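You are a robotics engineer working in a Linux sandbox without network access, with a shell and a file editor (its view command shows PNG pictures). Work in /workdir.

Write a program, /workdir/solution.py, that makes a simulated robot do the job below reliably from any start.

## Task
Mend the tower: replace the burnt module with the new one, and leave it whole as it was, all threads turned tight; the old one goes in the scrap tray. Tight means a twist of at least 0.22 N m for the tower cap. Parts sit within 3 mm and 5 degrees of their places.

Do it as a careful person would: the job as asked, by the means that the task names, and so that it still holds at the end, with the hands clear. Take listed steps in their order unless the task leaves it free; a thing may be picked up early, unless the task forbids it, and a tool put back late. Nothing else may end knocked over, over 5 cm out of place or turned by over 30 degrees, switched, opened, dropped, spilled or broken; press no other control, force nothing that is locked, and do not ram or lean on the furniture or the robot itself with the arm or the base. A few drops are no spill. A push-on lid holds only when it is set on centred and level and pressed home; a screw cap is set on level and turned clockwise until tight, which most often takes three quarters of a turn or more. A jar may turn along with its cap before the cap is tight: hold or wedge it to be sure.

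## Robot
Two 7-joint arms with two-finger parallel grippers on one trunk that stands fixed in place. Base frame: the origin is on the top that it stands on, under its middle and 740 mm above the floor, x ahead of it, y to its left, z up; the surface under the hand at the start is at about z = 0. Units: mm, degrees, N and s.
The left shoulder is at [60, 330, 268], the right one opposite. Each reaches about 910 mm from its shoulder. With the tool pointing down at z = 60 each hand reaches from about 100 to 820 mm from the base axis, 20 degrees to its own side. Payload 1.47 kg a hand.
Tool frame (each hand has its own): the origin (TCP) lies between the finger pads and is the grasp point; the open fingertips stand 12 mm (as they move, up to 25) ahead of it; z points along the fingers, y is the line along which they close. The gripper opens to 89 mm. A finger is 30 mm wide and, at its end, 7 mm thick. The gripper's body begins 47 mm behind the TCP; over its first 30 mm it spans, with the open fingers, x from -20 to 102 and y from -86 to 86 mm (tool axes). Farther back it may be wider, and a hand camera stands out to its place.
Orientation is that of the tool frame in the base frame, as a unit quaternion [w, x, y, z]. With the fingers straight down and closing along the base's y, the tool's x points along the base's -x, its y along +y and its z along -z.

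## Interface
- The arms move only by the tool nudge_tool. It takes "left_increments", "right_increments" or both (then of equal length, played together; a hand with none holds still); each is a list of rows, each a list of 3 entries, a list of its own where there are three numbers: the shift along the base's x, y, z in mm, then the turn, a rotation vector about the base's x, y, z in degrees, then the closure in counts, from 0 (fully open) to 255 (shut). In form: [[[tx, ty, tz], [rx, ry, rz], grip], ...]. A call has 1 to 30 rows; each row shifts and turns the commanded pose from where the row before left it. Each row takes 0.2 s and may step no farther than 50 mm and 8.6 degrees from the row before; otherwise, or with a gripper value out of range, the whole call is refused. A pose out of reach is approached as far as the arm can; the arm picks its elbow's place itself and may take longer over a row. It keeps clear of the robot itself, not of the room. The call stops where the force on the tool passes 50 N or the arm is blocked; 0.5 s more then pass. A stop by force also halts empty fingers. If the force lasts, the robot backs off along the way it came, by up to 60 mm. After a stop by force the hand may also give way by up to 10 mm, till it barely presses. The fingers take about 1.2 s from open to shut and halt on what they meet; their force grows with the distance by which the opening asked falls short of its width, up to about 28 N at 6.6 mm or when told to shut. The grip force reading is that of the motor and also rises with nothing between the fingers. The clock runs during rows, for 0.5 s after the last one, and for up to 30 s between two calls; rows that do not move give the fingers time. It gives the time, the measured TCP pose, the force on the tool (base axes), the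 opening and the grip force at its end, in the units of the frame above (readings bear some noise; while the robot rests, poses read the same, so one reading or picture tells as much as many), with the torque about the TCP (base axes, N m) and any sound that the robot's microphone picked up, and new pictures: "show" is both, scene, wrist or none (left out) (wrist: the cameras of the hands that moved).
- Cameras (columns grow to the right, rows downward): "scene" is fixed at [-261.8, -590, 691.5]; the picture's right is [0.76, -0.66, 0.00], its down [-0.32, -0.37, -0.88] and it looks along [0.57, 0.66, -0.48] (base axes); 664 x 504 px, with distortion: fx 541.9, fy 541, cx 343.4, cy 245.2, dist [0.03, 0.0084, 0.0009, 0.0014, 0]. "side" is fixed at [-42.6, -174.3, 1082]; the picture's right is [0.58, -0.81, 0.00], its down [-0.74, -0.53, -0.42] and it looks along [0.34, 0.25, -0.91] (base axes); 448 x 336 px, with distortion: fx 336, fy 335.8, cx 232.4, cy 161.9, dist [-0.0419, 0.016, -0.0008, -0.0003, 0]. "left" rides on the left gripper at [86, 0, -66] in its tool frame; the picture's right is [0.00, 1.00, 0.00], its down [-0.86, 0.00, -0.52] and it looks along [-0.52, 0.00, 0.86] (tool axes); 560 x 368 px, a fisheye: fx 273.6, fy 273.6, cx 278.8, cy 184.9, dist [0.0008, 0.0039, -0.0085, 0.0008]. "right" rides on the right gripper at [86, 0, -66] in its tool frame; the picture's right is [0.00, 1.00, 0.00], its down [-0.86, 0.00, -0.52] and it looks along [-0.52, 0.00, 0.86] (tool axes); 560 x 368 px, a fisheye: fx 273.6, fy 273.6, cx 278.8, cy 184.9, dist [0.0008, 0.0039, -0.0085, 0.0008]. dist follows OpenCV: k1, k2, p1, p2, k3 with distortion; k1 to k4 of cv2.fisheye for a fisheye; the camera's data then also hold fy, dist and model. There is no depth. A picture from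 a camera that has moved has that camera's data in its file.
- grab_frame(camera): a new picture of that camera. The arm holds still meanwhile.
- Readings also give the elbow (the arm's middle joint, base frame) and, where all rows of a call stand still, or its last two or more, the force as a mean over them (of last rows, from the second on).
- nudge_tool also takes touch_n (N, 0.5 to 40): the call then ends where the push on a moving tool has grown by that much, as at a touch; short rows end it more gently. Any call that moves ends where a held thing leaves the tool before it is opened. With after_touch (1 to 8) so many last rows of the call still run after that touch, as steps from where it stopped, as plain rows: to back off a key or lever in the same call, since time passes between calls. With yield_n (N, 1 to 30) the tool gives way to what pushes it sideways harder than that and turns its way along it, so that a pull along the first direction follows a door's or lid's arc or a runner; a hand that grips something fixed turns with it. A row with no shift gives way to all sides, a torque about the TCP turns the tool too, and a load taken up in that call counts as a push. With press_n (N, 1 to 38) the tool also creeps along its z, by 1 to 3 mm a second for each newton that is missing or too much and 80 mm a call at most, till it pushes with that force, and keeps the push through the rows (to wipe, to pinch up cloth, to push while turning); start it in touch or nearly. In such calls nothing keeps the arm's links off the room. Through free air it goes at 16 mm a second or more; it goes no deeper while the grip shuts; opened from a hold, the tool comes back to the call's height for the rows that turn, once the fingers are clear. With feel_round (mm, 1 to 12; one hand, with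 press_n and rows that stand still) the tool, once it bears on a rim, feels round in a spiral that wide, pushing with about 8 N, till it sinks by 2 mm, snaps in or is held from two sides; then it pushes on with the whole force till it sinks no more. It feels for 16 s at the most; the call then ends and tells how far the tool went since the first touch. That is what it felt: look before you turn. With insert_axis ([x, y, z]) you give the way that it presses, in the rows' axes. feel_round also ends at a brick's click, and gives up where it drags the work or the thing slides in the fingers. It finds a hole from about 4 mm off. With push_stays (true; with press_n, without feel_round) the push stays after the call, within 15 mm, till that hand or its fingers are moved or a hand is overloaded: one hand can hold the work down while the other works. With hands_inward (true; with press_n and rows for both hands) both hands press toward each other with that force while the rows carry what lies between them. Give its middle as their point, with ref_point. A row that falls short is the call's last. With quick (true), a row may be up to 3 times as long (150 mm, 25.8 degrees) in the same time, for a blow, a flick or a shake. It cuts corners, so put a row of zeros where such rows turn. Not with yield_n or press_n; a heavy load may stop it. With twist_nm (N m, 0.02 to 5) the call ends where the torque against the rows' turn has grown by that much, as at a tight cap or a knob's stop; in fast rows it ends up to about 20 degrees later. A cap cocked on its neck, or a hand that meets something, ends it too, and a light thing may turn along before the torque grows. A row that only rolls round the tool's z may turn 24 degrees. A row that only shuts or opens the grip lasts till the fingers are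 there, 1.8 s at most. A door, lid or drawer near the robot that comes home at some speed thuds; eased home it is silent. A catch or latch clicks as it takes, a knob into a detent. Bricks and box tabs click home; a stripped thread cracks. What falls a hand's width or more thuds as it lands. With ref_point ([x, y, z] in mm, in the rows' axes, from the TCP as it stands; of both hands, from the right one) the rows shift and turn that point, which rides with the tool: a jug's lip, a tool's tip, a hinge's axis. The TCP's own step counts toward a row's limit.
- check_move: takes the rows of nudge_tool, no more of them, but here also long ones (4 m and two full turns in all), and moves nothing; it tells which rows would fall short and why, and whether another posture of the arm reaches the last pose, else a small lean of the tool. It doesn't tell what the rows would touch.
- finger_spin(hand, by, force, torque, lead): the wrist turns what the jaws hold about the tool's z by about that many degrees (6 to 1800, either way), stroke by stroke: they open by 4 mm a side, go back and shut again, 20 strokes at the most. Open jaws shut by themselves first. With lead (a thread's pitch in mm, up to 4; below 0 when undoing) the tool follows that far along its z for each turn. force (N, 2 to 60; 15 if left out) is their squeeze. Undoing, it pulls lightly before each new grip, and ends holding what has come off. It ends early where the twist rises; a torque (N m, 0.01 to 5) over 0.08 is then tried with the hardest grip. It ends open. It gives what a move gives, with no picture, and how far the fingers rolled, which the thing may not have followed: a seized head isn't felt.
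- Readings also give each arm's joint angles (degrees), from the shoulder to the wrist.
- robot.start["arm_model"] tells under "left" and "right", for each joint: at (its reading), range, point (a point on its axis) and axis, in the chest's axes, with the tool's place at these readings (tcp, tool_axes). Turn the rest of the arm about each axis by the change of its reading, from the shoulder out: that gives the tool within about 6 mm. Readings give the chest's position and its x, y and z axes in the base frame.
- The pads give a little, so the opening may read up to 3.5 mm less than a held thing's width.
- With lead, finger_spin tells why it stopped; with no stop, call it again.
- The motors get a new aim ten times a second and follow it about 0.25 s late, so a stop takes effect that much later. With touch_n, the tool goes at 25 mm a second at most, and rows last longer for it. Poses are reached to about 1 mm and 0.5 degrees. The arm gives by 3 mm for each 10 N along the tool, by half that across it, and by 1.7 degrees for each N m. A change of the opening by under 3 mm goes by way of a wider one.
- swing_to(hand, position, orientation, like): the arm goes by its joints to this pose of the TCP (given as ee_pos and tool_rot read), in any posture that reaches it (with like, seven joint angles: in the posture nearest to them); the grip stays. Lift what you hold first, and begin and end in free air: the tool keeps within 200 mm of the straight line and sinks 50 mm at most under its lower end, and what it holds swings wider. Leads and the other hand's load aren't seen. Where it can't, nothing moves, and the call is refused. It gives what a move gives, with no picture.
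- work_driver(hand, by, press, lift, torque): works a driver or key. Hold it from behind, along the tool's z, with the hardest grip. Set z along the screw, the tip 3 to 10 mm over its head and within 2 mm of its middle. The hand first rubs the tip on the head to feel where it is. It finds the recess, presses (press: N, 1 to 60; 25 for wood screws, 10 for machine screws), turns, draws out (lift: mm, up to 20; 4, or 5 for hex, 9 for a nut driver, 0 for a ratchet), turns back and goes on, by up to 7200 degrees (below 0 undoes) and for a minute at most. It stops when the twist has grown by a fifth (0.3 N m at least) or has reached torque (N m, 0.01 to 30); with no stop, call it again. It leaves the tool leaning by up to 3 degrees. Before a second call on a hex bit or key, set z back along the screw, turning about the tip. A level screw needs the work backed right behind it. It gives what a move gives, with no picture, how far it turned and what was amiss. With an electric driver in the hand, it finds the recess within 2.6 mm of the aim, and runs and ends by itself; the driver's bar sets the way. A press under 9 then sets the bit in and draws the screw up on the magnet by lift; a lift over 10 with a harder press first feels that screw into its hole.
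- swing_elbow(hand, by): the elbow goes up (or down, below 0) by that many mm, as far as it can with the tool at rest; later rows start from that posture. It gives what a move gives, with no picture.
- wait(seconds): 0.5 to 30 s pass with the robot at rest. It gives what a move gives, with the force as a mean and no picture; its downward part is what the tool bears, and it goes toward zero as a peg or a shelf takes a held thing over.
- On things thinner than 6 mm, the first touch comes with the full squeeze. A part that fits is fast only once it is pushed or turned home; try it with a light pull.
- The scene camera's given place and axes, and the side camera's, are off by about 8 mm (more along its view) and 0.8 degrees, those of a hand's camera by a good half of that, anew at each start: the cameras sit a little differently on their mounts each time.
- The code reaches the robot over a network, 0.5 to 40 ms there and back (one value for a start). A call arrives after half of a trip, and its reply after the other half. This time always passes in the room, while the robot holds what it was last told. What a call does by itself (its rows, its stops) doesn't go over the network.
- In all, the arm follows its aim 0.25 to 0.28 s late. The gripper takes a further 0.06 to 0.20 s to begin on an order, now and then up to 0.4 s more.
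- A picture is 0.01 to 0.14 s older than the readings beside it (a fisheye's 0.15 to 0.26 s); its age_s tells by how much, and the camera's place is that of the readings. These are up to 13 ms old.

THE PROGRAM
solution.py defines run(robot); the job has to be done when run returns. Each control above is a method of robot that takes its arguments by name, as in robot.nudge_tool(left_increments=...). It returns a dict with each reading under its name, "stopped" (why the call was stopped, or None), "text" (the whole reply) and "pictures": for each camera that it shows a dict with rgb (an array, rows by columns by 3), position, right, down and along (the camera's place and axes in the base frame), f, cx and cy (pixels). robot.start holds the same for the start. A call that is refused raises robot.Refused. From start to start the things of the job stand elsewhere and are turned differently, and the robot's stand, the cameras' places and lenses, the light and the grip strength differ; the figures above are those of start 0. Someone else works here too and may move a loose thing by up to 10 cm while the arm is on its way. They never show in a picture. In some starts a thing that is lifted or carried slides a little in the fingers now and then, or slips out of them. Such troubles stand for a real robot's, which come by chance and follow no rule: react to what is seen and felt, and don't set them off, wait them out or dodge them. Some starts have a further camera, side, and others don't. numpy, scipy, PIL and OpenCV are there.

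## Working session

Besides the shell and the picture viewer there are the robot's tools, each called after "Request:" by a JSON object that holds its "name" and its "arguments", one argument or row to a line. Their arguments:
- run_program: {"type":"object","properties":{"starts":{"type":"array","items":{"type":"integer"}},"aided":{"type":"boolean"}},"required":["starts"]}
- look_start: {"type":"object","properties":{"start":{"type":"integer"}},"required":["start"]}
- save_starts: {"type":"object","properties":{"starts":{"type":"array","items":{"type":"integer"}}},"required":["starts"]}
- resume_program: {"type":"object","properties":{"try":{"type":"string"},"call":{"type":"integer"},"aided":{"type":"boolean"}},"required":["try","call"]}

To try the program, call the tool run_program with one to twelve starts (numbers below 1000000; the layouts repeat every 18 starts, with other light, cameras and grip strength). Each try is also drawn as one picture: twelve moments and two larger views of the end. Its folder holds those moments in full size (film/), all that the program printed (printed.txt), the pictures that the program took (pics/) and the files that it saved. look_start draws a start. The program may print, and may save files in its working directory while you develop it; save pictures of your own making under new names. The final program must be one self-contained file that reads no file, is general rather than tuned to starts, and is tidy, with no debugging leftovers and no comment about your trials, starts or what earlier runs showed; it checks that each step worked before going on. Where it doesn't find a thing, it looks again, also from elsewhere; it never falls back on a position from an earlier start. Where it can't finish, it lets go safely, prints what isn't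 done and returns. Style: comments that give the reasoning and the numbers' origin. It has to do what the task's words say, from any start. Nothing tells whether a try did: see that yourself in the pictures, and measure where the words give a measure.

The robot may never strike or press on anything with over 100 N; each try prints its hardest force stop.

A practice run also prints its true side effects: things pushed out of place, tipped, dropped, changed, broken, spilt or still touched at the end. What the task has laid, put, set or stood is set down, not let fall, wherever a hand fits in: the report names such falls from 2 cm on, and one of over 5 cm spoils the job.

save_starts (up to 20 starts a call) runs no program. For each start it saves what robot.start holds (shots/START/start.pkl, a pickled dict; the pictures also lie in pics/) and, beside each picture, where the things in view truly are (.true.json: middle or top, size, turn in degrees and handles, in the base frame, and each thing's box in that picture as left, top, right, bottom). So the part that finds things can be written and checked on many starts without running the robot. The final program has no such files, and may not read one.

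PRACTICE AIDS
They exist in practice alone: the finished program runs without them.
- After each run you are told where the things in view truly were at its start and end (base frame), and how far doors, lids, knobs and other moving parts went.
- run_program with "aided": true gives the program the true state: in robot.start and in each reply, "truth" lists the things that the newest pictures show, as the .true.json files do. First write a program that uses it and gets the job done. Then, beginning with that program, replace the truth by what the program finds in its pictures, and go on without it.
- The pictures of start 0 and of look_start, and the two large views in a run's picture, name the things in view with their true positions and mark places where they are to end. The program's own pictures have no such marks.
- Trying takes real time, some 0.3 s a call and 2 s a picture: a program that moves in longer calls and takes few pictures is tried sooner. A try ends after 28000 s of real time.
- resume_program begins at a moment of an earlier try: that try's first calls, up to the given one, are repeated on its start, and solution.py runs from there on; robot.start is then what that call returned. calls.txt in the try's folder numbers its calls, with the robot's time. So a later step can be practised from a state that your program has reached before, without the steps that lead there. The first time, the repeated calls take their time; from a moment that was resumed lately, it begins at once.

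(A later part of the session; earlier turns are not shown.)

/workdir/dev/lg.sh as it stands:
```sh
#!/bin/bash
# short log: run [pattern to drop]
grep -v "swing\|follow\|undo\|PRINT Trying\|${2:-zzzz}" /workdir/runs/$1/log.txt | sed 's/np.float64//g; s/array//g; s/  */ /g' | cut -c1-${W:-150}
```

```bash
cd /workdir; cat src/a_head.py src/f_eyes.py
```

```text
"""Mend the signal tower: swap its burnt module for the new one.

The tower is a foot screwed to the table, a rod, three modules that slide on the rod (from
below: green, orange, red) and a cap on the rod's thread. The burnt module is the green one,
so everything comes off, waits on the table and goes back on in the leaflet's order.

Units are mm, degrees, N and N m, in the base frame. The file has four layers: seeing
(pictures to poses), the room (what is in the way), the arms (postures and moves), the job.
"""
from contextlib import suppress
from dataclasses import dataclass

import cv2
import numpy as np
from scipy import ndimage
from scipy.optimize import least_squares
from scipy.spatial.transform import Rotation

UP, LEVEL = np.eye(3)[2], np.eye(3)[:2]
NO_AXES, NO_POINTS, NO_BALLS = np.zeros((0, 3)), np.zeros((0, 3)), np.zeros((0, 4))
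OTHER, TABLE, DARK, GREEN, ORANGE, RED = range(6)  # what a pixel can show

# Sizes of the parts, as measured in close pictures and by touch.
RADIUS = 25.0                                      # modules and cap alike
MODULE_STEP = 32.0                                 # foot to shoulder; the spigot adds 5
MODULE_HEIGHT, CAP_HEIGHT = 37.0, 21.0
LOWEST_SEAT = 22.0
ROD_TOP = 132.0
PLATE_RADIUS, PLATE_HEIGHT = 64.0, 6.0             # to the corners of the 90 mm foot plate
TRAY_SIZE, TRAY_FLOOR = np.array([140.0, 110.0, 30.0]), 4.0
THREAD_PITCH, THREAD_TURNS = 1.0, 4.0

# An upright hand's palm meets the rod's tip with the TCP at z = 86. To hold the lowest module
# the hand leans by 32 degrees, camera down: the rod then passes beside the gripper's body.
# Beyond 38 degrees the camera would come too near the table.
PALM_STOP, LEAN, MOST_LEAN = 86.0, 32.0, 38.0
FINGERTIP = 23.0  # how far ahead of the TCP the fingers end when they are shut on a part

# The map of the table top covers all that the arms can reach.
CELL = 5.0
FLOOR = np.stack(np.meshgrid(np.arange(-500, 1000, CELL), np.arange(-1000, 1000, CELL), [0.0],
                             indexing="ij"), -1)[:, :, 0]


class Trouble(Exception):
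    """A step failed in a way that the job cannot go on from."""


class Retry(Exception):
    """A step failed, but after a fresh look it can be planned and tried again."""


def unit(v):
    return v / np.maximum(np.linalg.norm(v, axis=-1, keepdims=True), 1e-9)


def turn(vector):
    """The rotation matrix of a rotation vector in degrees."""
    return Rotation.from_rotvec(vector, degrees=True).as_matrix()


def turn_between(start, end):
    """The rotation vector, in degrees and base axes, that takes one orientation to another."""
    return Rotation.from_matrix(end @ np.swapaxes(start, -1, -2)).as_rotvec(degrees=True)


def angle(a, b):
    return float(np.degrees(np.arccos(np.clip(np.dot(a, b), -1, 1))))


def frame(axis):
    """Some orientation whose z is the given axis."""
    x = unit(np.cross([0, 1, 0] if abs(axis[1]) < 0.9 else [1, 0, 0], axis))
    return np.column_stack([x, np.cross(axis, x), axis])


def at_height(point, z):
    return np.array([point[0], point[1], z], float)


def flat_distance(a, b):
    return np.linalg.norm(np.asarray(a)[..., :2] - np.asarray(b)[..., :2], axis=-1)


def toward(azimuth):
    a = np.radians(azimuth)
    return np.stack([np.cos(a), np.sin(a), np.zeros_like(a)], -1)


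def azimuth_of(v):
    return float(np.degrees(np.arctan2(v[1], v[0])))



# ------------------------------------------------------------------------------ keeping track

FAR_AIMS = [(-110, 0, 280), (-150, 0, 370), (-190, 0, 450)]  # where a thing looked at lies in the
CLOSE_AIMS = [(0, 0, 70), (-50, 0, 85), (-110, 0, 110)]      # tool frame; later ones are fallbacks


class Scout:
    """Finds out where the things are, and keeps the room's map."""

    def __init__(self, robot):
        self.rig = Rig(robot)
        self.arms = [Arm(self.rig, side) for side in ("left", "right")]
        self.arm = self.arms[0]  # the one at work
        seats = LOWEST_SEAT + MODULE_STEP * np.arange(4)
        self.parts = [Part("burnt module", GREEN, seats[0]), Part("new module", GREEN, seats[0]),
                      Part("orange module", ORANGE, seats[1]), Part("red module", RED, seats[2]),
                      Part("cap", DARK, seats[3])]
        self.burnt, self.new, self.orange, self.red, self.cap = self.parts

        # Wherever the robot and the cameras are, with a little air round them, there is no wall.
        body = np.vstack([balls_of(MAST)] + [arm.balls(arm.posture[None])[0] for arm in self.arms])
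        inside = body[:, None, :3] + (body[:, None, 3:] + 40) * toward(np.arange(0, 360, 45.0))
        cameras = [picture["position"] for picture in robot.start["pictures"].values()]
        self.room = Room(self.parts, np.vstack([inside.reshape(-1, 3), cameras]))
        for ball in body[body[:, 2] < 140]:
            self.room.explain(ball, ball[3] + 15)
        self.pilot = Pilot(self.arms, self.room)
        self.looks = []  # points looked at, and from which direction

    def look(self, point, aims=FAR_AIMS, leans=(0, -15, 15), either_arm=True, exploring=False):
        """A hand camera's picture of a point, from another side than earlier looks there.

        Exploring, it seeks the side that clears the most doubt about the space round the point.
        """
        used = [side for seen, side in self.looks if np.linalg.norm(seen - point) < 50][-4:]

        def judge(lenses):
            sides = unit(lenses - point)
            costs = 4 * np.max([0.8 - np.linalg.norm(sides - side, axis=1) for side in used]
                               + [np.zeros(len(lenses))], axis=0)
            if exploring:
                gains = self.room.prospects(point, lenses)
                costs = costs / 2 + 8 * (1 - gains / max(gains.max(), 1))
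            return costs

        station = self.pilot.viewpoint(self.arm, point, aims, leans, judge, not exploring)
        if either_arm and (station is None or station.cost > 6):  # changing arms takes long
            station = cheapest([station, self.pilot.viewpoint(
                self.pilot.other(self.arm), point, aims, leans, lambda lenses: judge(lenses) + 3,
                not exploring)])
        if station is None:
            raise Retry("no hand can get a view of that place")
        self.pilot.arrive(station)
        if not self.arm.grip:
            self.arm = station.arm
        view = station.arm.view()
        self.looks.append((point, unit(view.position - point)))
        self.room.take_in(view)
        return view

    def explore(self, point):
        self.look(at_height(point, 20), leans=(-15, 0, 10, 20), exploring=True)

    def fixed_views(self):
        robot = self.rig.robot
        names = [name for name in ("scene", "side") if name in robot.start["pictures"]]
        return [View(robot.grab_frame(camera=name)["pictures"][name]) for name in names]

    def search(self, name, spot, views=(), near=None):
        """Find a thing with a hand camera aimed at it. spot(view) gives a score, a place and more.

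        Hints from the given and the fixed pictures are followed up first, then the least seen
        parts of the table. Gives what spot gave, less the score.
        """
        tried, hints = [], [spot(view)[:2] for view in views] + [(0.45, near)]
        for attempt in range(14):
            if attempt % 3 == 1:  # the arms have moved since, and may have uncovered it
                hints += [spot(view)[:2] for view in self.fixed_views()]
            open_hints = [(score - 0.3 * sum(flat_distance(point, t) < 60 for t in tried), point)
                          for score, point in hints if score > 0.25 and point is not None]
            score, point = best_of(open_hints)[:2]
            point = at_height(point if score > 0.1 else self.least_seen(tried), 20)
            tried.append(point)
            try:
                score, *found = spot(self.look(point))
            except Retry:
                continue
            dbg('search', name, point, score, found)
            # A plain view scores 0.7 or more; less has to do only when no better one turns up.
            if score > max(0.65 - 0.03 * attempt, 0.5) and flat_distance(found[0], point) < 130:
                return found
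            hints.append((score, found[0]))
        raise Trouble(f"the {name} cannot be found")

    def least_seen(self, tried):
        """The place on the table within reach that is farthest from where a hand has looked."""
        bases = [arm.shoulder for arm in self.arms]
        cells = FLOOR[ndimage.binary_closing(self.room.bare, iterations=20)]
        cells = cells[np.min([flat_distance(cells, base) for base in bases], 0) < 650]
        if not len(cells):
            raise Trouble("the table cannot be seen")
        apart = np.min([flat_distance(cells, point) for point in tried + bases], 0)
        return cells[np.argmax(np.minimum(apart, 300) - 0.2 * flat_distance(cells, [0, 0]))]

    def spot_part(self, view, part, axes):
        """The best score, foot and axis for a part that rests somewhere with one of some axes."""
        room = self.room
        others = [other.centre for other in self.parts
                  if other.place in ("table", "tray") and other is not part] + [room.tower]
        alike = room.tray_points() if part.colour == RED else NO_POINTS
        points = [point for point in patches(view, part.colour, part.height / 2 + 3, alike)
                  if min(flat_distance(others, point)) > 35
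                  and (room.in_tray(point) or table_around(view, point, 42) > 0.3)]
        if part.place != "lost":  # shadows may join its patch to the fingers'
            points.append(part.centre)
        return best_of([fit_resting([view], part, at_height(point, room.floor_at(point)), axis)
                        for point in points for axis in axes])

    def find_tray(self, views=()):
        self.note_tray(*self.search("scrap tray", spot_tray, views, self.room.tray))

    def note_tray(self, middle, yaw):
        self.room.tray, self.room.tray_yaw = middle, yaw
        self.room.explain(middle, np.hypot(*TRAY_SIZE[:2]) / 2)

    def note_tower(self, foot, parts):
        self.room.tower = foot
        self.room.explain(foot, PLATE_RADIUS)
        for part in parts:
            part.place, part.foot, part.axis = "rod", at_height(foot, part.seat), UP

    def note_part(self, part, foot, axis):
        part.foot, part.axis = foot, axis
        part.place = "tray" if self.room.in_tray(part.centre) else "table"
        self.room.explain(part.centre, RADIUS + 10)

    def on_rod(self):
        return [part for part in self.parts if part.place == "rod"]

    def survey(self):
        """Find the things, and see the table round them from several sides."""
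        for arm in self.arms:  # up and away from whatever stands unseen below
            arm.closure, arm.clear_height = OPEN, Room.TALLEST + 70
            arm.go(at_height(arm.position, max(arm.position[2], arm.clear_height)))
        views = [View(picture) for picture in self.rig.robot.start["pictures"].values()]
        for view in views:
            self.room.take_in(view)
        stack = [self.burnt, self.orange, self.red, self.cap]
        foot, _ = self.search("tower", lambda view: spot_tower(view, stack_shape(stack)), views)
        self.note_tower(foot, stack)
        for _ in range(2):
            with suppress(Retry):
                views.append(self.look(at_height(foot, 20)))
        self.find_tray(views)
        self.note_part(self.new, *self.search(
            self.new.name, lambda view: self.spot_part(view, self.new, [UP]), views))
        for site in (foot, self.new.foot, self.room.tray) * 2:
            # The camera swings round the hand on a radius of 120 mm, 110 mm over what it holds.
            dbg('room at', site, self.room.openness(at_height(site, 150)))
            if self.room.openness(at_height(site, 150)) < 135:
                with suppress(Retry):
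                    self.explore(site)

    def calibrate(self, part):
        """Measure the hand camera's mount, and with it exactly where the part or its tower is."""
        stack = self.on_rod() if part.place == "rod" else []
        shape, foot = (stack_shape(stack), self.room.tower) if stack else (part.shape, part.foot)
        colours, point = [band[3] for band in shape], at_height(part.centre, 120 if stack else 25)
        # A shift along the camera's axis shows only in what lies far from the picture's middle.
        views = [self.look(point, np.add(CLOSE_AIMS, aside), leans, either_arm=False)
                 for aside, leans in (((0, 0, 0), (0, -10)), ((20, 110, 0), (0, -10)),
                                      ((20, -110, 0), (0, -10)), ((70, 0, 0), (0, 10)),
                                      ((0, 0, 0), (LEAN, 20)))]
        guess = np.mean([fit_pose([view], shape, foot, part.axis, colours, LEVEL, doubt=16)[0]
                         for view in views], axis=0)
        mount, foot, share = fit_mount(views, shape, guess, part.axis, colours)
        dbg('calib', self.arm.side, mount, foot, share)
        if share < 0.5:
            part.place = "rod" if stack else "lost"
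            raise Retry("the close pictures do not agree with each other")
        self.arm.mount = mount
        if stack:
            self.note_tower(foot, stack)
        else:
            self.note_part(part, foot, part.axis)

    def refresh(self, part):
        """Look at a loose part from where the hand is; tells how far it is from where it was."""
        before = part.foot
        score, foot, axis = self.spot_part(self.arm.view(), part, [part.axis])
        dbg('refresh', part.name, score, foot, axis, before)
        moved = flat_distance(foot, before)
        # A poor view, in shadow or over the tray's rim, is enough to confirm the known place.
        if score < (0.2 if moved < 2 or part.place == "tray" else 0.55) or moved > 120:
            part.place = "lost"
            raise Retry(f"the {part.name} is not where it was")
        self.note_part(part, foot, axis)
        return moved

    def spot_on_rod(self, view, part):
        """Note a part as on the rod, in its seat or caught at the thread, if the view shows it."""
        shape, colour, found = part.shape, part.colour, []
        for height in (part.seat, ROD_TOP - 14, ROD_TOP - 7):
            foot = at_height(self.room.tower, height)
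            foot = fit_pose([view], shape, foot, UP, [colour], UP[None], doubt=5)[0]
            found.append((likeness(view, shape, foot, UP, colour)
                          + match_edges(view, shape, foot, UP, [colour], 3)[3], foot))
        score, foot = best_of(found)[:2]
        dbg('on rod?', part.name, score, foot[2] - part.seat)
        if score < (1.45 if part is self.cap else 0.8):  # a bare spigot is dark too: up to 1.25
            return False
        self.note_tower(self.room.tower, [part])
        if foot[2] > part.seat + 3.5:  # one picture tells the height to 3 mm
            part.foot = foot
        return True

    def find_again(self, part):
        """Find a part that has slipped or been moved, and see which way up it is."""
        if flat_distance(part.foot, self.room.tower) < 40:
            if self.spot_on_rod(self.look(at_height(self.room.tower, 120), CLOSE_AIMS), part):
                return
        axes = [UP, -UP, *toward(np.arange(0, 360, 45.0))]
        self.note_part(part, *self.search(
            part.name, lambda view: self.spot_part(view, part, axes), near=part.foot))
        try:
            views = [self.look(part.centre, CLOSE_AIMS) for _ in range(2)]
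        except Retry:  # out of a hand's reach for now; the far picture has to do
            return
        point = at_height(part.centre, self.room.floor_at(part.centre))
        score, *pose = best_of([fit_resting(views, part, point, axis) for axis in axes])
        dbg('found again', part.name, score, pose)
        if score < 0.4:
            part.place = "lost"
            raise Retry(f"what seemed to be the {part.name} is something else")
        self.note_part(part, *pose)

    def has_slid(self, view):
        """Whether the hand's view shows its part elsewhere than thought; the grip then follows."""
        self.check_hold()
        grip, tcp, axes = self.arm.grip, self.arm.position, self.arm.orientation
        part, colours, found = grip.part, (grip.part.colour, DARK), [(0.25, False, 0.0, UP)]
        # Between flat pads a part can slide down, and tip about the tool's y. What seems to be
        # a shift along the line of sight or across the pads is the camera's error, or soot.
        ways = np.array([unit(part.centre - view.position), axes[:, 1], -UP])
        guesses = [(drop, ways[1:2], 6) for drop in np.arange(0, part.height, 7)]
        for drop, tilts, doubt in [(0, NO_AXES, 2)] + guesses:
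            foot, axis = fit_pose([view], part.shape, part.foot - drop * UP, part.axis, colours,
                                  ways, tilts, doubt)
            *errors, drop = np.linalg.lstsq(ways.T, foot - part.foot, rcond=0.1)[0]
            # What is left of the mount's error makes a part seem up to 3 mm and 4 degrees off.
            slid = drop > 6 or angle(axis, part.axis) > 8
            # A fit that lies beyond the fingertips has caught on some other thing below.
            beyond = np.linalg.norm(part.centre - drop * UP - tcp) - FINGERTIP - part.height / 2
            if beyond < 5 and np.all(np.abs(errors) < [12, 4]):
                share = outline_share(view, part.shape, foot, axis, colours)
                found.append((share - 0.2 * slid, slid, max(drop, 0), axis))  # a slide needs proof
        _, slid, drop, axis = best_of(found)
        dbg('grip', part.name, 'drop', drop, 'tip', angle(axis, part.axis), 'share', _, 'open', self.arm.read('opening'), 'still', max(f[0] for f in found if not f[1]), 'slid', max([f[0] + .2 for f in found if f[1]] + [0]), 'SLID' * bool(slid))
        if slid:
            grip.foot, grip.axis = (part.foot - drop * UP - tcp) @ axes, axis @ axes
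            grip.slid = True
        return slid

    def check_hold(self):
        """Tell the height of the held part's foot, or raise if the fingers have lost it."""
        arm, part = self.arm, self.arm.grip.part
        part.foot = arm.position + arm.orientation @ arm.grip.foot
        part.axis = arm.orientation @ arm.grip.axis
        if not arm.holds(arm.grip.width):
            part.place, part.fell, arm.grip = "lost", True, None
            raise Retry(f"the {part.name} is not in the fingers")
        return part.foot[2]
```

```bash
cd /workdir; cat src/b_see.py src/d_room.py
```

```text
# ------------------------------------------------------------------------------ seeing

def label_pixels(rgb):
    """Sort a picture's pixels by colour, whatever the camera's cast and exposure."""
    smooth = cv2.GaussianBlur(rgb, (0, 0), 0.7)
    high, low = smooth.max(2), smooth.min(2)
    # The robot, the wall and the paper are white, so the pale pixels tell the cast.
    pale = smooth[(low > 0.8 * high) & (high > 130) & (high < 250)]
    if len(pale) > 300:
        white = np.median(pale, 0)
        smooth = smooth * (white.mean() / white)
    hue, sat, value = cv2.split(cv2.cvtColor(smooth, cv2.COLOR_RGB2HSV))
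    labels = np.full(hue.shape, OTHER, np.uint8)
    blue = (hue > 195) & (hue < 224) & (sat > 0.18)
    light = np.median(value[blue]) if blue.sum() > 1000 else 140.0  # the table tells the exposure
    labels[value < 0.95 * light] = DARK
    labels[blue & (value * sat > 0.13 * light)] = TABLE
    vivid = value * sat > 0.13 * light
    labels[vivid & (hue > 95) & (hue < 172) & (sat > 0.3)] = GREEN
    labels[vivid & (hue > 18) & (hue < 50) & (sat > 0.4)] = ORANGE
    labels[vivid & ((hue > 335) | (hue < 13)) & (sat > 0.38)] = RED
    return labels


class View:
    """One picture with its camera: from points to pixels and back."""

    def __init__(self, picture):
        self.rgb = np.asarray(picture["rgb"], np.float32)
        self.labels = label_pixels(self.rgb)
        self.focal = np.array([picture["f"], picture.get("fy", picture["f"])], float)
        self.middle = np.array([picture["cx"], picture["cy"]], float)
        self.fisheye = picture.get("model") == "fisheye"
        self.dist = np.asarray(picture.get("dist", np.zeros(5)), float)
        axes = np.column_stack([picture["right"], picture["down"], picture["along"]])
        self.given = np.array(picture["position"], float), Rotation.from_matrix(axes).as_matrix()
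        self.position, self.axes = self.given

    def remount(self, mount):
        """Correct the given pose by a shift and a turn in the camera's own axes."""
        position, axes = self.given
        self.position, self.axes = position + axes @ mount[:3], axes @ turn(mount[3:])

    def project(self, points):
        """Pixels of points; those behind the camera or far out of view land at -1e4."""
        x, y, z = np.moveaxis((points - self.position) @ self.axes, -1, 0)
        off_axis = np.hypot(x, y) + 1e-9
        k = self.dist
        if self.fisheye:
            theta = np.arctan2(off_axis, z)
            t = theta * theta
            scale = theta * (1 + t * (k[0] + t * (k[1] + t * (k[2] + t * k[3])))) / off_axis
            u, v, valid = x * scale, y * scale, theta < 1.04  # the lens's dark rim begins at 60 deg
        else:
            valid = z > 0.8 * off_axis
            x, y = x / np.maximum(z, 1.0), y / np.maximum(z, 1.0)
            t = x * x + y * y
            scale = 1 + t * (k[0] + t * (k[1] + t * k[4]))
            u = x * scale + 2 * k[2] * x * y + k[3] * (t + 2 * x * x)
            v = y * scale + k[2] * (t + 2 * y * y) + 2 * k[3] * x * y
        return np.where(valid[..., None], np.stack([u, v], -1) * self.focal + self.middle, -1e4)

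    def rays(self, pixels):
        """Unit directions through pixels."""
        plain = ((np.asarray(pixels, float) - self.middle) / self.focal).reshape(-1, 1, 2)
        undistort = cv2.fisheye.undistortPoints if self.fisheye else cv2.undistortPoints
        plain = undistort(plain, np.eye(3), self.dist)[:, 0]
        return unit(np.column_stack([plain, np.ones(len(plain))])) @ self.axes.T

    def on_level(self, pixels, z):
        """Where the rays through pixels reach a height; NaN for those that do not go down."""
        rays = self.rays(pixels)
        fall = np.where(rays[:, 2] < -0.05, rays[:, 2], np.nan)
        return self.position + rays * ((z - self.position[2]) / fall)[:, None]

    def read(self, image, pixels, outside):
        """The values of a picture-sized array at pixels."""
        u, v = np.moveaxis(np.rint(pixels).astype(int), -1, 0)
        inside = (u >= 0) & (v >= 0) & (u < image.shape[1]) & (v < image.shape[0])
        return np.where(inside, image[v * inside, u * inside], outside)

    def labels_at(self, points):
        return self.read(self.labels, self.project(points), OTHER)

    def shows(self, points):
        return self.read(np.ones(self.labels.shape, bool), self.project(points), False)

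    def scale_at(self, point):
        """Pixels per mm at a point."""
        return self.focal[0] / np.linalg.norm(point - self.position)

    def blobs(self, label, least, known):
        """The pixel lists of the patches of one colour, less the hull of a known thing's points."""
        mask = cv2.morphologyEx(np.uint8(self.labels == label), cv2.MORPH_CLOSE, np.ones((3, 3)))
        covered = np.int32(self.project(known)[self.shows(known)])
        if len(covered):
            cv2.fillConvexPoly(mask, cv2.convexHull(covered), 0)
        count, index, stats, _ = cv2.connectedComponentsWithStats(mask)
        return [np.argwhere(index == i)[:, ::-1] for i in range(1, count) if stats[i, 4] >= least]


# A shape is a stack of cylinders on one axis: (from height, to height, radius, colour).
# A radius below zero is a recess, such as the one in a module's foot that takes the next spigot.
def module_shape(colour):
    return [(0.0, 6.0, -18.5, colour), (0.0, 6.0, RADIUS, DARK),
            (6.0, MODULE_STEP, RADIUS, colour), (MODULE_STEP, MODULE_HEIGHT, 17.5, DARK)]


CAP_SHAPE = [(0.0, 17.5, RADIUS - 0.6, DARK), (17.5, CAP_HEIGHT, 21.5, DARK)]  # ribbed, bevelled


@dataclass(eq=False)
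class Part:
    """A module or the cap, and where it was last known to be."""
    name: str
    colour: int
    seat: float                # height of its foot in the finished tower
    place: str = "lost"        # or "rod", "table", "tray", "hand"
    foot: np.ndarray = None    # the middle of its underside
    axis: np.ndarray = None    # from there toward its top
    fell: bool = False         # whether it got there by slipping out of the fingers

    @property
    def shape(self):
        return CAP_SHAPE if self.colour == DARK else module_shape(self.colour)

    @property
    def height(self):
        return self.shape[-1][1]

    @property
    def centre(self):
        return self.foot + self.axis * self.height / 2

    @property
    def tilt(self):
        """0 if it stands upright, 90 if it lies on its side, 180 if it is upside down."""
        return 90 * round(angle(self.axis, UP) / 90)

    @property
    def top(self):
        return self.centre[2] + (RADIUS if self.tilt == 90 else self.height / 2)

    def rest(self, tilt):
        """How high its foot is over what it rests on."""
        return {0: 0.0, 90: RADIUS, 180: self.height}[tilt]


def stack_shape(parts):
    """The shape of parts in their seats, from the table up."""
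    return [(low + part.seat, high + part.seat, radius, colour)
            for part in parts for low, high, radius, colour in part.shape]


def cast(shape, foot, axis, origin, rays):
    """The colour that each ray meets first on a shape, OTHER where it misses."""
    basis = frame(axis)
    o, d = (origin - foot) @ basis, rays @ basis
    rise = np.where(np.abs(d[:, 2]) < 1e-9, 1e-9, d[:, 2])
    a, b = (d[:, :2] ** 2).sum(1) + 1e-12, d[:, :2] @ o[:2]
    nearest, colours = np.full(len(rays), np.inf), np.full(len(rays), OTHER)
    for low, high, radius, colour in shape:
        square = b * b - a * (o[:2] @ o[:2] - radius ** 2)
        root = np.sqrt(np.maximum(square, 0))
        ends = np.sort([(low - o[2]) / rise, (high - o[2]) / rise], axis=0)
        enter, leave = np.maximum((-b - root) / a, ends[0]), np.minimum((-b + root) / a, ends[1])
        hit = (square > 0) & (enter < leave) & (enter > 0) & (enter < nearest)
        if radius < 0:  # its colour shows only to rays that get through to its floor
            hit &= (enter == ends[0]) & (leave == ends[1])
        nearest[hit], colours[hit] = enter[hit], colour
    return colours


def outline(view, shape, foot, axis, colours):
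    """Where the wanted colours of a shape end in a view: points, outward normals, colours."""
    basis = frame(axis)
    eye = (view.position - foot) @ basis
    ring = toward(np.arange(0, 360, 6.0))
    points, tangents = [], []
    for low, high, radius, _ in shape:
        for z in (low, high):
            points.append(radius * ring + z * UP)
            tangents.append(np.cross(UP, ring))
        if np.hypot(*eye[:2]) > radius > 0:
            grazing = np.degrees(np.arccos(radius / np.hypot(*eye[:2])))
            heights = np.arange(low + 1, high, 2.0)[:, None] * UP
            for side in (-grazing, grazing):
                points.append(radius * toward(azimuth_of(eye) + side) + heights)
                tangents.append(np.tile(UP, (len(heights), 1)))
    points, tangents = foot + np.vstack(points) @ basis.T, np.vstack(tangents) @ basis.T
    # A point lies on a border if rays 0.12 mm to either side of it meet different colours.
    across = 0.12 * unit(np.cross(tangents, points - view.position))
    one, other = (cast(shape, foot, axis, view.position, points + s - view.position)
                  for s in (across, -across))
    colour = np.maximum(one, other)
    outward = np.where((one > other)[:, None], -across, across)
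    keep = (one != other) & np.isin(colour, colours) & view.shows(points)
    points, pixels = points[keep], view.project(points[keep])
    along = unit(view.project(points + 0.1 * tangents[keep]) - pixels)
    normals = along[:, ::-1] * [1, -1]
    sign = np.sign(((view.project(points + outward[keep]) - pixels) * normals).sum(1))
    return points, normals * sign[:, None], colour[keep]


def match_edges(view, shape, foot, axis, colours, reach):
    """Pair outline points with the real borders within reach pixels of them.

    Gives the points, their normals, the borders' pixels and the share of points paired.
    """
    points, normals, colour = outline(view, shape, foot, axis, colours)
    if not len(points):
        return points, normals, normals, 0.0
    pixels, rows = view.project(points), np.arange(len(points))
    steps = np.arange(-reach - 3, reach + 4)
    inside = view.read(view.labels, pixels[:, None] + steps[:, None] * normals[:, None], OTHER)
    inside = (inside == colour[:, None]).astype(float)
    drop = ndimage.correlate1d(inside, [0.5, 1, 1, -1, -1, -0.5], axis=1, mode="nearest")
    best = np.argmax(drop - 0.8 * np.abs(steps) / reach, axis=1)
    border = pixels + (steps[best] - 0.5)[:, None] * normals
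    # Labels bleed by a pixel or so. The true border is where the colour is half changed,
    # which the area under the blend from the inner to the outer colour tells.
    for _ in range(3):
        line = np.float32(border[:, None] + np.linspace(-2, 2, 9)[:, None] * normals[:, None])
        profile = cv2.remap(view.rgb, line[..., 0], line[..., 1], cv2.INTER_LINEAR)
        contrast = profile[:, 0] - profile[:, -1]
        blend = np.einsum("nsc,nc->ns", profile - profile[:, -1:], contrast)
        blend = np.clip(blend / ((contrast ** 2).sum(1, keepdims=True) + 1), 0, 1)
        border = border + (0.5 * blend.sum(1) - 2.25)[:, None] * normals
    keep = (drop[rows, best] >= 2) & (np.linalg.norm(contrast, axis=1) > 15)
    return points[keep], normals[keep], border[keep], keep.mean()


def soften(errors, scale):
    """Residuals whose squares grow only slowly beyond scale, so that stray edges count little."""
    return np.sign(errors) * scale * np.sqrt(np.log1p((errors / scale) ** 2))


def edge_errors(view, match, reach, points=None):
    """How many pixels the paired outline points, maybe moved since, lie off their borders."""
    seen, normals, borders, _ = match
    offsets = view.project(seen if points is None else points) - borders
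    return soften((offsets * normals).sum(1), max(reach / 5, 0.5))


def fit_pose(views, shape, foot, axis, colours, shifts, tilts=NO_AXES, doubt=10.0):
    """Shift and tilt a shape, along and about the given axes, till it lies on the real borders.

    doubt is how many mm the guess may be off. Gives the foot and the axis.
    """
    freedom = len(shifts)
    for distance in (doubt, doubt / 2, doubt / 4, 1, 1):
        centre = foot + axis * shape[-1][1] / 2
        reaches = [max(3, int(distance * view.scale_at(centre))) for view in views]
        matches = [match_edges(v, shape, foot, axis, colours, r) for v, r in zip(views, reaches)]

        def moved(points, x):
            return centre + x[:freedom] @ shifts + (points - centre) @ turn(x[freedom:] @ tilts).T

        def errors(x):  # the last term holds still what the pictures do not tell
            return np.concatenate([edge_errors(v, m, r, moved(m[0], x))
                                   for v, m, r in zip(views, matches, reaches)] + [0.3 * x])

        best = least_squares(errors, np.zeros(freedom + len(tilts)), max_nfev=15).x
        foot, axis = moved(foot, best), turn(best[freedom:] @ tilts) @ axis
    return foot, axis


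def outline_share(view, shape, foot, axis, colours):
    """The share of a shape's outline that has a real border within a pixel."""
    points, normals, borders, share = match_edges(view, shape, foot, axis, colours, 3)
    offsets = ((view.project(points) - borders) * normals).sum(1)
    return share and share * np.mean(np.abs(offsets) < 1)


def fit_mount(views, shape, foot, axis, colours):
    """Find together how a hand's camera sits on its mount and where a shape stands.

    The mount's error turns with the hand and the shape does not, so views from several sides
    tell the two apart. The weak pull toward zero matches the stated 4 mm and 0.4 degrees.
    """
    mount = np.zeros(6)
    for reach in (20, 12, 7, 4, 3, 3):
        matches = [match_edges(view, shape, foot, axis, colours, reach) for view in views]

        def errors(x):
            for view in views:
                view.remount(x[:6])
            return np.concatenate([edge_errors(v, m, reach, m[0] + x[6:] @ LEVEL)
                                   for v, m in zip(views, matches)] + [x[:3] / 4, x[3:6] / 0.4])

        best = least_squares(errors, np.r_[mount, 0, 0], max_nfev=20).x
        errors(best)
        mount, foot = best[:6], foot + best[6:] @ LEVEL
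    return mount, foot, np.mean([match[3] for match in matches])


def likeness(view, shape, foot, axis, colour):
    """How well, 0 to 1, the picture round a shape's band of one colour agrees with the shape."""
    bands = [band for band in shape if band[3] == colour]
    centre = foot + axis * (bands[0][0] + bands[-1][1]) / 2
    disc = np.mgrid[-36:37:2, -36:37:2].reshape(2, -1).T
    points = centre + disc[np.hypot(*disc.T) < 36] @ frame(unit(centre - view.position)).T[:2]
    expected = cast(shape, foot, axis, view.position, points - view.position)
    seen = view.labels_at(points)
    right = np.sum((expected == colour) & (seen == colour))
    wrong = np.sum((expected != colour) & (seen == colour) | (expected != OTHER) & (seen == TABLE))
    veiled = np.sum((expected == colour) & (seen != colour))  # by glare, soot or a mirrored thing
    paper = np.sum((expected == OTHER) & (seen == OTHER))     # white all round means a drawing
    return right / max(right + wrong + veiled / 4 + paper / 2, 1)


def table_around(view, point, radius):
    """The share of bare table on a ring. It tells real things from the leaflet's drawings."""
    ring = at_height(point, 0) + radius * toward(np.arange(0, 360, 10.0))
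    return np.mean(view.labels_at(ring) == TABLE)


def patches(view, colour, z, known=NO_POINTS):
    """Where patches of a colour, and of about a part's size, would be at a height."""
    for blob in view.blobs(colour, 12, known):
        point = view.on_level([blob.mean(0)], z)[0]
        if np.all(np.abs(point) < 1000) and 120 < len(blob) / view.scale_at(point) ** 2 < 3500:
            yield point


def best_of(finds):
    """The find with the highest score; finds are tuples of score, place and attitude."""
    return max(finds, key=lambda find: find[0], default=(0.0, None, None))


def fit_resting(views, part, point, axis):
    """Score, foot and axis of a part that rests about over a point, with about that axis."""
    height = RADIUS if abs(axis[2]) < 0.5 else part.height / 2
    foot = point + height * UP - axis * part.height / 2
    foot, axis = fit_pose(views, part.shape, foot, axis, (part.colour, DARK), LEVEL,
                          UP[None] if height == RADIUS else NO_AXES)
    return np.mean([likeness(v, part.shape, foot, axis, part.colour) for v in views]), foot, axis


def spot_tower(view, shape):
    """The best score, from 0 to 1, and place for the whole tower in a view."""
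    colours, found = (GREEN, ORANGE, RED), []
    for point in patches(view, ORANGE, 73):
        # The patch lies on the near side, about 19 mm short of the axis.
        foot = at_height(point, 0) + 19 * unit(at_height(point - view.position, 0))
        if table_around(view, foot, PLATE_RADIUS + 15) > 0.25:
            foot = fit_pose([view], shape, foot, UP, colours, LEVEL)[0]
            score = np.median([likeness(view, shape, foot, UP, colour) for colour in colours])
            found.append((score, foot, UP))
    return best_of(found)


def spot_tray(view):
    """The best score, middle and turn for the tray: 1 is red all over, below 0 is table.

    A cell lies under the tray if both the floor and the rim's height there look red. What
    hides the tray is neither red nor table, and so does not count.
    """
    low, high = (view.labels_at(FLOOR + z * UP) for z in (2, TRAY_SIZE[2] - 2))
    evidence = np.float32((low == RED) & (high == RED)) - ((low == TABLE) | (high == TABLE))
    cells, yaws = np.moveaxis(np.mgrid[-20:21, -20:21], 0, -1) * CELL, np.arange(0, 180, 6.0)
    boxes = [np.clip(0.5 - box_distance(cells, yaw) / CELL, 0, 1) for yaw in yaws]
    scores = np.array([cv2.filter2D(evidence, -1, box / box.sum()) for box in boxes])
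    best = np.unravel_index(np.argmax(scores), scores.shape)
    return scores[best], FLOOR[best[1:]], yaws[best[0]]


def box_distance(offsets, yaw):
    """Level distance from the tray's outline, below zero inside it."""
    beyond = np.abs(offsets[..., :2] @ turn(yaw * UP)[:2, :2]) - TRAY_SIZE[:2] / 2
    return np.linalg.norm(np.maximum(beyond, 0), axis=-1) + np.minimum(beyond.max(-1), 0)

# ------------------------------------------------------------------------------ the room

class Room:
    """What stands in the arms' way: the job's own things, and whatever else hides the table.

    Space is free where a camera has seen the table through it. The rest counts as taken, near
    floor that was never seen bare and up to TALLEST (the leaflet, at 265, is the tallest thing).
    """
    STEP, TALLEST, CEILING = 2 * CELL, 290, 400

    def __init__(self, parts, inside):
        self.parts, self.tower, self.tray, self.tray_yaw = parts, None, None, 0.0
        self.inside = inside  # points known to lie between the walls
        self.bare = np.zeros(FLOOR.shape[:2], bool)
        self.explained = np.zeros_like(self.bare)
        self.voxels = np.float32(
            FLOOR[::2, ::2, None] + np.arange(0, self.CEILING, self.STEP)[:, None] * UP)
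        self.unseen = self.voxels[..., 2] <= self.TALLEST
        self.field = self.taken = self.top = None

    def take_in(self, view):
        # A margin round all that is not table allows for 2.5 times the camera's stated error.
        width = 2 * int(np.radians(1.0 if view.fisheye else 2.0) * view.focal[0]) + 1
        table = cv2.morphologyEx(np.uint8(view.labels == TABLE), cv2.MORPH_CLOSE, np.ones((3, 3)))
        table = cv2.erode(table, np.ones((width, width))) > 0
        self.bare |= view.read(table, view.project(FLOOR), False)
        self.unseen[self.unseen.copy()] = ~view.read(
            table, view.project(self.voxels[self.unseen]), False)
        self.field = None

    def explain(self, point, radius):
        """Floor that a known thing covers, with its rim of doubt, is no sign of another thing."""
        self.explained |= flat_distance(FLOOR, point) < radius + 20

    def update(self):
        """Work out the distance from each voxel to what is taken, and to the walls."""
        if self.field is not None:
            return
        pieces, count = ndimage.label(self.bare | self.explained)
        table = pieces == 1 + np.argmax(ndimage.sum(self.bare, pieces, np.arange(count) + 1))
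        self.top = self.depth_in_hull(np.argwhere(table & self.bare))
        foreign = ndimage.binary_opening(~table, np.ones((5, 5)))
        # Within the table's outline that is a thing. The leaflet's board overhangs by 60 mm.
        near = foreign | (ndimage.distance_transform_edt(~foreign | (self.top < 30)) * CELL < 60)
        self.taken = self.unseen & near[::2, ::2, None]
        for level in range(1, self.taken.shape[2]):  # nothing floats, or overhangs beyond 45 deg
            self.taken[..., level] &= ndimage.binary_dilation(self.taken[..., level - 1])
        # The walls cannot be seen in depth, but they lie outside the hull of all that is known.
        walls = self.depth_in_hull(np.vstack([np.argwhere(table), self.cell_of(self.inside).T]))
        self.field = np.minimum(ndimage.distance_transform_edt(~self.taken) * self.STEP,
                                walls[::2, ::2, None])

    @staticmethod
    def depth_in_hull(cells):
        """How far each cell of the map lies inside the convex hull of some cells."""
        corners = cv2.convexHull(np.int32(cells[:, ::-1]))
        hull = cv2.fillConvexPoly(np.zeros(FLOOR.shape[:2], np.uint8), corners, 1)
        return ndimage.distance_transform_edt(hull) * CELL

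    @staticmethod
    def cell_of(points):
        cells = np.rint((points[..., :2] - FLOOR[0, 0, :2]) / CELL).astype(int)
        return np.moveaxis(np.clip(cells, 0, np.array(FLOOR.shape[:2]) - 1), -1, 0)

    def openness(self, point):
        """The distance from a point to the nearest space that counts as taken."""
        self.update()
        return self.field[tuple(np.rint((point - FLOOR[0, 0]) / self.STEP).astype(int))]

    def inland(self, points):
        """How far points lie from the table's edge, as far as the table has been seen."""
        self.update()
        return self.top[tuple(self.cell_of(points))]

    def in_tray(self, point):
        return self.tray is not None and box_distance(point - self.tray, self.tray_yaw) < -10

    def tray_points(self):
        cells = FLOOR[box_distance(FLOOR - self.tray, self.tray_yaw) < 8]
        return np.vstack([cells, cells + TRAY_SIZE[2] * UP])

    def floor_at(self, point):
        return TRAY_FLOOR * self.in_tray(point)

    def prospects(self, point, lenses):
        """How much of the taken space near a point each camera place might show to be free.

        Only steep rays that end on bare table count; flatter ones are mostly cut off on the way.
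        """
        self.update()
        voxels = self.voxels[self.taken & (flat_distance(self.voxels[:, :, :1], point) < 160)][::3]
        rays = unit(voxels - lenses[:, None])
        ends = voxels - rays * voxels[:, 2:] / np.minimum(rays[..., 2:], -0.1)
        return np.sum((rays[..., 2] < -0.8) & self.bare[tuple(self.cell_of(ends))], axis=1)

    def posts(self, ignored):
        """The known things as upright cylinders: middle, radius, height."""
        posts = [(part.centre, RADIUS + 2, part.top) for part in self.parts
                 if part.place not in ("hand", "lost", *ignored) and part not in ignored]
        if self.tower is not None and "rod" not in ignored:
            posts += [(self.tower, 4, ROD_TOP), (self.tower, RADIUS + 2, LOWEST_SEAT + 5),
                      (self.tower, PLATE_RADIUS, PLATE_HEIGHT)]
        return posts

    def clearance(self, balls, ignored=()):
        """The least distance, for each posture, from its balls to the things in the room."""
        self.update()
        centres, radii = balls[..., :3], balls[..., 3]
        index = np.moveaxis((centres - FLOOR[0, 0]) / self.STEP, -1, 0)
        distance = ndimage.map_coordinates(self.field, index, order=1, mode="nearest")
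        walls = [(flat_distance(centres, middle) - radius, height)
                 for middle, radius, height in self.posts(ignored)]
        if self.tray is not None:
            walls.append((np.abs(box_distance(centres - self.tray, self.tray_yaw)), TRAY_SIZE[2]))
        for beside, height in walls:
            distance = np.minimum(distance, np.hypot(np.maximum(beside, 0),
                                                     np.maximum(centres[..., 2] - height, 0)))
        return (distance - radii).min(-1)
```

```bash
cd /workdir; cat dev/x_drop.py; cat dev/ld.py; cat dev/ed.py; cat dev/pv.py; ls runs/029_start9 | head -30
```

```text
_follow = Arm.follow
def _f(self, postures):
    rng = _S.setdefault('rng', np.random.default_rng(int(abs(self.rig.robot.start['pictures']['scene']['f']) * 1000)))
    if self.grip and _S.setdefault('drops', 0) < 4 and rng.random() < 0.4:
        _S['drops'] += 1; z = self.forward(postures)[0][:, 2] ** 2; k = 1 + int(rng.choice(len(z), p=z / z.sum()))
        _follow(self, postures[:k]); dbg('FORCED DROP', self.grip.part.name, self.position)
        self.closure = 95
        self.play([np.r_[8 * toward(rng.uniform(0, 360)), 0, 0, 0]] * 3)
        self.set_fingers(SHUT)
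        raise Retry("the arm was stopped on its way")
    _follow(self, postures)
Arm.follow = _f
import glob,pickle,sys,json,time
for _f in sorted(glob.glob('/workdir/src/*.py')): exec(compile(open(_f).read(),_f,'exec'))
np.set_printoptions(suppress=True,precision=2,linewidth=200)
def start(s): return pickle.load(open(f'/workdir/shots/{s}/start.pkl','rb'))
def truth(s):
    T={}
    for k in (s,s%18,s%18+18):
      for f in glob.glob(f'/workdir/shots/{k}/pics/*.true.json'):
        for t in json.load(open(f))['things']: T[t['name']]=t
    if 'scrap tray' not in T: T['scrap tray']=dict(centre=T['scrap']['top'],yaw=T['scrap']['yaw'])
    return T
def dbg(*a): print(*[round(float(x),2) if isinstance(x,(float,np.floating)) else x for x in a])
def pic(f):
    p=json.load(open(f.replace('.png','.json'))); p=p.get('camera',p) if isinstance(p.get('camera'),dict) else p; p['rgb']=cv2.imread(f)[:,:,::-1]; return p
PAL=np.uint8([[255,255,255],[200,120,60],[0,0,0],[0,200,0],[0,160,255],[0,0,255]])
def wrist_views(run):
    out=[]; fs=sorted(f for f in glob.glob(f'{run}/pics/*.png') if ('left' in f or 'right' in f) and '/000_' not in f)
    with open(f'{run}/views.pkl','rb') as h:
        while True:
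            try: out.append(pickle.load(h))
            except EOFError: break
    fs=fs[len(fs)-len(out):]
    D={}
    for m,f in zip(out,fs): m["file"]=f; D[m["call"]]=m
    return D
def mview(m):
    v=View(pic(m['file'])); v.given=m['given']; v.remount(np.zeros(6) if m['mount'] is None else m['mount']); return v
class Fake:
    class Refused(Exception): pass
def load_job(run,state=None,final=True):
    fs=sorted(glob.glob(f'{run}/state_*'),key=lambda f:int(f.split('_')[-2]))
    st=pickle.load(open(fs[-1 if state is None else state],'rb')); r=Fake(); r.start=st['start']; j=Job(r)
    for p, d in zip(j.parts, st['parts']): p.__dict__.update(d)
    for p, d in zip(j.arms, st['arms']): p.__dict__.update(d)
    j.room.__dict__.update(st['room'])
    if final:
        R=pickle.load(open(f'{run}/room.pkl','rb')); R['unseen']=np.unpackbits(R['unseen']).reshape(j.room.unseen.shape)>0; j.room.__dict__.update(R)
    return j
def room_image(room,k=2):
    room.update()
    h=(room.field<=0).sum(2)*8; im=cv2.cvtColor(np.uint8(np.clip(cv2.resize(h.astype(np.float32),None,fx=2,fy=2,interpolation=0),0,255)),cv2.COLOR_GRAY2BGR); im[room.bare,0]=200
    cv2.drawContours(im,cv2.findContours(np.uint8(room.explained),cv2.RETR_LIST,1)[0],-1,(0,0,255))
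    return cv2.resize(im[::-1,::-1],None,fx=k,fy=k,interpolation=0)
def load_retry(f):
    st=pickle.load(open(f,'rb')); r=Fake(); r.start=st['start']; j=Job(r)
    for p, d in zip(j.parts, st['parts']): p.__dict__.update(d)
    for p, d in zip(j.arms, st['arms']): p.__dict__.update(d)
    j.room.__dict__.update(st['room']); j.rig.reading=st['reading']; j.arm=j.arms[st['arm']]; j.looks=st['looks']
    if st['grip']: j.arm.grip=Grip(j.parts[st['grip'][0]],*st['grip'][1:])
    if st['latest']: j.pilot.latest=Station(j.arms[st['latest'][0]],*st['latest'][1:])
    j.last_route=st['route']; j.refused=st.get('refused')
    return j
def fake_moves(j):
    """swings only change the readings"""
    j.rig.reading=dict(j.rig.reading)
    def swing(self,goal):
        tcp,tool=self.forward(goal[None])[:2]; r=self.rig.reading
        r[self.side+'_joint angles']=goal; r[self.side+'_ee_pos']=tcp[0]; r[self.side+'_tool_rot']=np.roll(Rotation.from_matrix(tool[0]).as_quat(),1); j.swings=getattr(j,'swings',0)+1
    Arm.swing=swing; Arm.can_follow=lambda *a:True
def why(j,arm,q,load=NO_BALLS,ignored=()):
    p=j.pilot; postures=np.atleast_2d(q); balls = arm.balls(postures, load)
    link = np.r_[arm.link_of, np.full(balls.shape[1] - len(arm.link_of), 7)]
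    padded = balls + np.outer((link == 3) | (link == 4), [0, 0, 0, 20])
    return np.c_[p.room.clearance(padded[:, link > 2], ignored), gap_between(balls[:, link > 1], p.fixtures(arm)), gap_between(balls[:, link > 1], p.standing(p.other(arm))),
       gap_between(balls[:, link == 7], balls[:, link < 6]), gap_between(balls[:, (link == 5) | (link == 6)], balls[:, link < 3]), arm.forward(postures)[1][:,2,2]*100, arm.forward(postures)[0]].round()
def sub(f,old,new,n=1):
    p='/workdir/src/'+f; s=open(p).read()
    assert s.count(old)>=1,('missing',old[:80]); assert n==0 or s.count(old)==n,('count',s.count(old),old[:80])
    open(p,'w').write(s.replace(old,new))
def span(f,a,b,new):
    p='/workdir/src/'+f; s=open(p).read(); assert s.count(a)==1,(s.count(a),a); i=s.index(a); j=s.index(b,i+1) if b else len(s)
    open(p,'w').write(s[:i]+new+s[j:])
# pictures and labels: run:call ...
exec(open('dev/ld.py').read())
ims=[]
for a in sys.argv[1:]:
    run,c=a.split(':'); m=wrist_views('runs/'+run)[int(c)]; v=mview(m)
    ims.append(np.vstack([np.uint8(v.rgb[:,:,::-1]),PAL[v.labels]])[:,60:500])
cv2.imwrite('v/m.png',np.hstack(ims))
calls.txt
film
film.png
log.txt
pics
printed.txt
retry_110.pkl
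retry_217.pkl
retry_222.pkl
retry_260.pkl
retry_262.pkl
retry_267.pkl
retry_364.pkl
retry_366.pkl
retry_377.pkl
room.pkl
solution.py
state_0_0.pkl
state_1_33.pkl
state_2_33.pkl
state_3_135.pkl
state_4_161.pkl
state_5_187.pkl
views.pkl
```

```bash
cd /workdir; dev/lg.sh 029_start9 "grip " | tail -50; echo; dev/lg.sh 029_start14 "grip " | grep -n -A45 "put the burnt" | head -80
```

```text
[424 733s] RETRY there is no level way to that place
[426 742s] TRUTH-model [-0.96 -0.32 32.89] tilt 90 90.02
[426 742s] level route 199 208.88 [[-72.0, -35.0, -85.0, -21.0], [119.0, 60.0, 37.0, 114.0]] False
[428 756s] level route 199 229.87 [[180.0, -195.0, 56.0, 31.0], [11.0, 97.0, 30.0, 21.0]] False
[444 800s] TRUTH-model [ 0.68 -0.94 32.86] tilt 90 89.82
[445 801s] TRUTH-model [ 1.03 -0.76 32.89] tilt 90 90.01
[446 805s] TRUTH-model [ 1.48 -1.79 32.26] tilt 90 89.82
[446 805s] set down burnt module -0.31 [-0.6 -0.2 0.6]
[446 805s] TRUTH-seen burnt module [ 1.67 -1.56 32. ] tilt 90 90
[451 811s] refresh burnt module 0.58 [158.77 -71.8 25. ] [0.76 0.66 0. ] [ 149.43 -100.6 25. ]
[451 811s] TRUTH-seen burnt module [6.26 5.68 6. ] tilt 159 90
[451 811s] way burnt module left 90 2.1 None
[451 811s] way burnt module left 90 1.99 None
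[451 811s] way burnt module left 90 2.14 None
[451 811s] way burnt module left 90 2.07 None
[451 811s] way burnt module left 90 2.36 None
[451 811s] way burnt module left 90 4.26 None
[451 811s] way burnt module left 90 2.4 None
[451 811s] way burnt module left 90 2.45 None
[451 811s] way burnt module left 90 2.98 None
[451 811s] way burnt module left 90 2.44 None
[451 811s] way burnt module left 90 5.13 None
[451 811s] way burnt module left 90 2.89 None
[451 811s] way burnt module right 90 2.89 None
[451 811s] way burnt module right 90 3.53 None
[451 811s] way burnt module right 90 2.15 None
[451 811s] way burnt module right 90 4.16 None
[455 818s] refresh burnt module 0.48 [159.32 -71.07 25. ] [0.77 0.64 0. ] [158.77 -71.8 25. ]
[455 818s] TRUTH-seen burnt module [5.48 5.22 6. ] tilt 159 90
[459 823s] refresh burnt module 0.03 [133.94 -92.88 25. ] [ 0.98 -0.2 0. ] [159.32 -71.07 25. ]
[459 823s] RETRY the burnt module is not where it was
[464 833s] search burnt module [159.32 -71.07 20. ] 0.83 [([176.71, -48.13, 37. ]), ([ 0., 0., -1.])]
[464 833s] TRUTH-seen burnt module [ 1.29 -5.87 12.5 ] tilt 159 180
[470 841s] found again burnt module 0.4 [([159.15, -62.49, 25. ]), ([0.94, 0.35, 0. ])]
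[470 841s] RETRY what seemed to be the burnt module is something else
[473 849s] search burnt module [176.71 -48.13 20. ] 0.0 [None, None]
[478 856s] search burnt module [176.71 -48.13 20. ] 0.0 [None, None]
[481 858s] search burnt module [-110. 40. 20.] 0.0 [None, None]
[484 864s] search burnt module [335. 210. 20.] 0.0 [None, None]
[489 868s] search burnt module [ 360. -285. 20.] 0.0 [None, None]
[492 872s] search burnt module [575. -75. 20.] 0.0 [None, None]
[498 884s] search burnt module [300. 510. 20.] 0.0 [None, None]
[510 903s] search burnt module [162.15 -65.09 20. ] 0.0 [None, None]
[517 916s] search burnt module [-60. 605. 20.] 0.0 [None, None]
[527 935s] search burnt module [ -25. -145. 20.] 0.0 [None, None]
[532 939s] search burnt module [ 75. 125. 20.] 0.92 [([173.8 , -49.39, 37. ]), ([ 0., 0., -1.])]
[538 948s] search burnt module [635. 220. 20.] 0.0 [None, None]
[544 962s] search burnt module [ 650. -365. 20.] 0.0 [None, None]
[551 970s] search burnt module [600. 520. 20.] 0.0 [None, None]
[551 970s] PRINT Stopped: the burnt module cannot be found. Not done: put the burnt module in the scrap tray; fit the new module; put the orange modul

57:[173 309s] == put the burnt module in the scrap tray
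58-[173 309s] way burnt module left 32.0 2.42 4.28
59-[182 330s] level route 51 50.33 [[21.0, -72.0, 29.0, 63.0], [-59.0, -49.0, 53.0, -77.0]] True
60-[182 330s] level route 51 43.02 [[-18.0, 35.0, 17.0, -4.0], [33.0, -11.0, -49.0, -15.0]] True
61-[188 340s] FORCED DROP burnt module [170.4 -12.7 114.3]
62-[190 343s] RETRY the arm was stopped on its way
63-[190 343s] RETRY the burnt module is not in the fingers
64-[195 350s] search burnt module [190.15 -12.35 20. ] 0.86 [([163. , -68.36, 37. ]), ([ 0., 0., -1.])]
65-[195 350s] TRUTH-seen burnt module [-0. 0.36 0.5 ] tilt 180 180
66-[202 361s] found again burnt module 0.87 [([163.31, -67.62, 37. ]), ([ 0., 0., -1.])]
67-[202 361s] TRUTH-seen burnt module [-0.31 -0.38 0.5 ] tilt 180 180
68-[202 361s] way burnt module left 122.0 4.14 None
69-[202 361s] way burnt module left 180.0 3.28 None
70-[202 361s] way burnt module right 180.0 3.43 None
71-[214 388s] SHORT check_move ['left hand would fall short: row 2, 3 (row 2: the arm would meet the other arm; short by 32.0 mm and 0.0 degrees; no clea
72-[214 388s] RETRY the left arm would fall short from this posture
73-[214 388s] way burnt module left 122.0 4.17 None
74-[214 388s] way burnt module left 180.0 3.62 None
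75-[214 388s] way burnt module right 122.0 8.29 None
76-[214 388s] way burnt module right 180.0 3.13 None
77-[214 388s] RETRY the right arm found no clear route
78-[216 394s] SHORT check_move ['left hand would fall short: row 2, 3 (row 2: the arm would meet the other arm; short by 32.0 mm and 0.0 degrees; no clea
79-[216 394s] RETRY the left arm would fall short from this posture
80-[216 394s] way burnt module left 122.0 5.23 None
81-[216 394s] way burnt module left 180.0 3.58 None
82-[216 394s] way burnt module right 180.0 3.31 None
83-[216 394s] RETRY the right arm found no clear route
84-[218 400s] SHORT nudge_tool ['left hand out of reach, approached as far as the arm can: row 1 (row 1: the arm would meet the other arm; short by 10.0 
85-[218 400s] RETRY the robot refused the way
86-[218 400s] way burnt module left 122.0 7.66 None
87-[218 400s] way burnt module left 180.0 3.58 None
88-[218 400s] way burnt module right 122.0 9.47 None
89-[218 400s] way burnt module right 180.0 3.34 None
90-[222 404s] refresh burnt module 0.89 [162.84 -68.08 37. ] [ 0. 0. -1.] [163.31 -67.62 37. ]
91-[222 404s] TRUTH-seen burnt module [0.16 0.08 0.5 ] tilt 180 180
92-[226 410s] refresh burnt module 0.9 [162.71 -67.94 37. ] [ 0. 0. -1.] [162.84 -68.08 37. ]
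93-[226 410s] TRUTH-seen burnt module [ 0.29 -0.06 0.5 ] tilt 180 180
94-[234 420s] RETRY there is no place in reach for the burnt module
95-[236 428s] level route 51 49.97 [[54.0, 160.0, 71.0, -36.0], [127.0, -51.0, -11.0, 1.0]] True
96-[236 428s] RETRY the right arm found no clear route
97-[236 428s] level route 199 157.47 [[43.0, 188.0, -25.0, -92.0], [162.0, 29.0, 17.0, -6.0]] False
98-[236 428s] RETRY there is no level way to that place
99-[238 445s] RETRY there is no place in reach for the burnt module
100-[240 453s] level route 51 18.83 [[8.0, -31.0, -9.0, -9.0], [1.0, -24.0, -8.0, -30.0]] True
101-[240 453s] level route 51 17.72 [[62.0, 8.0, -15.0, -9.0], [12.0, -6.0, -27.0, 39.0]] True
102-[257 488s] set down burnt module 0.34 [-0.1 0.6 0.9]
```

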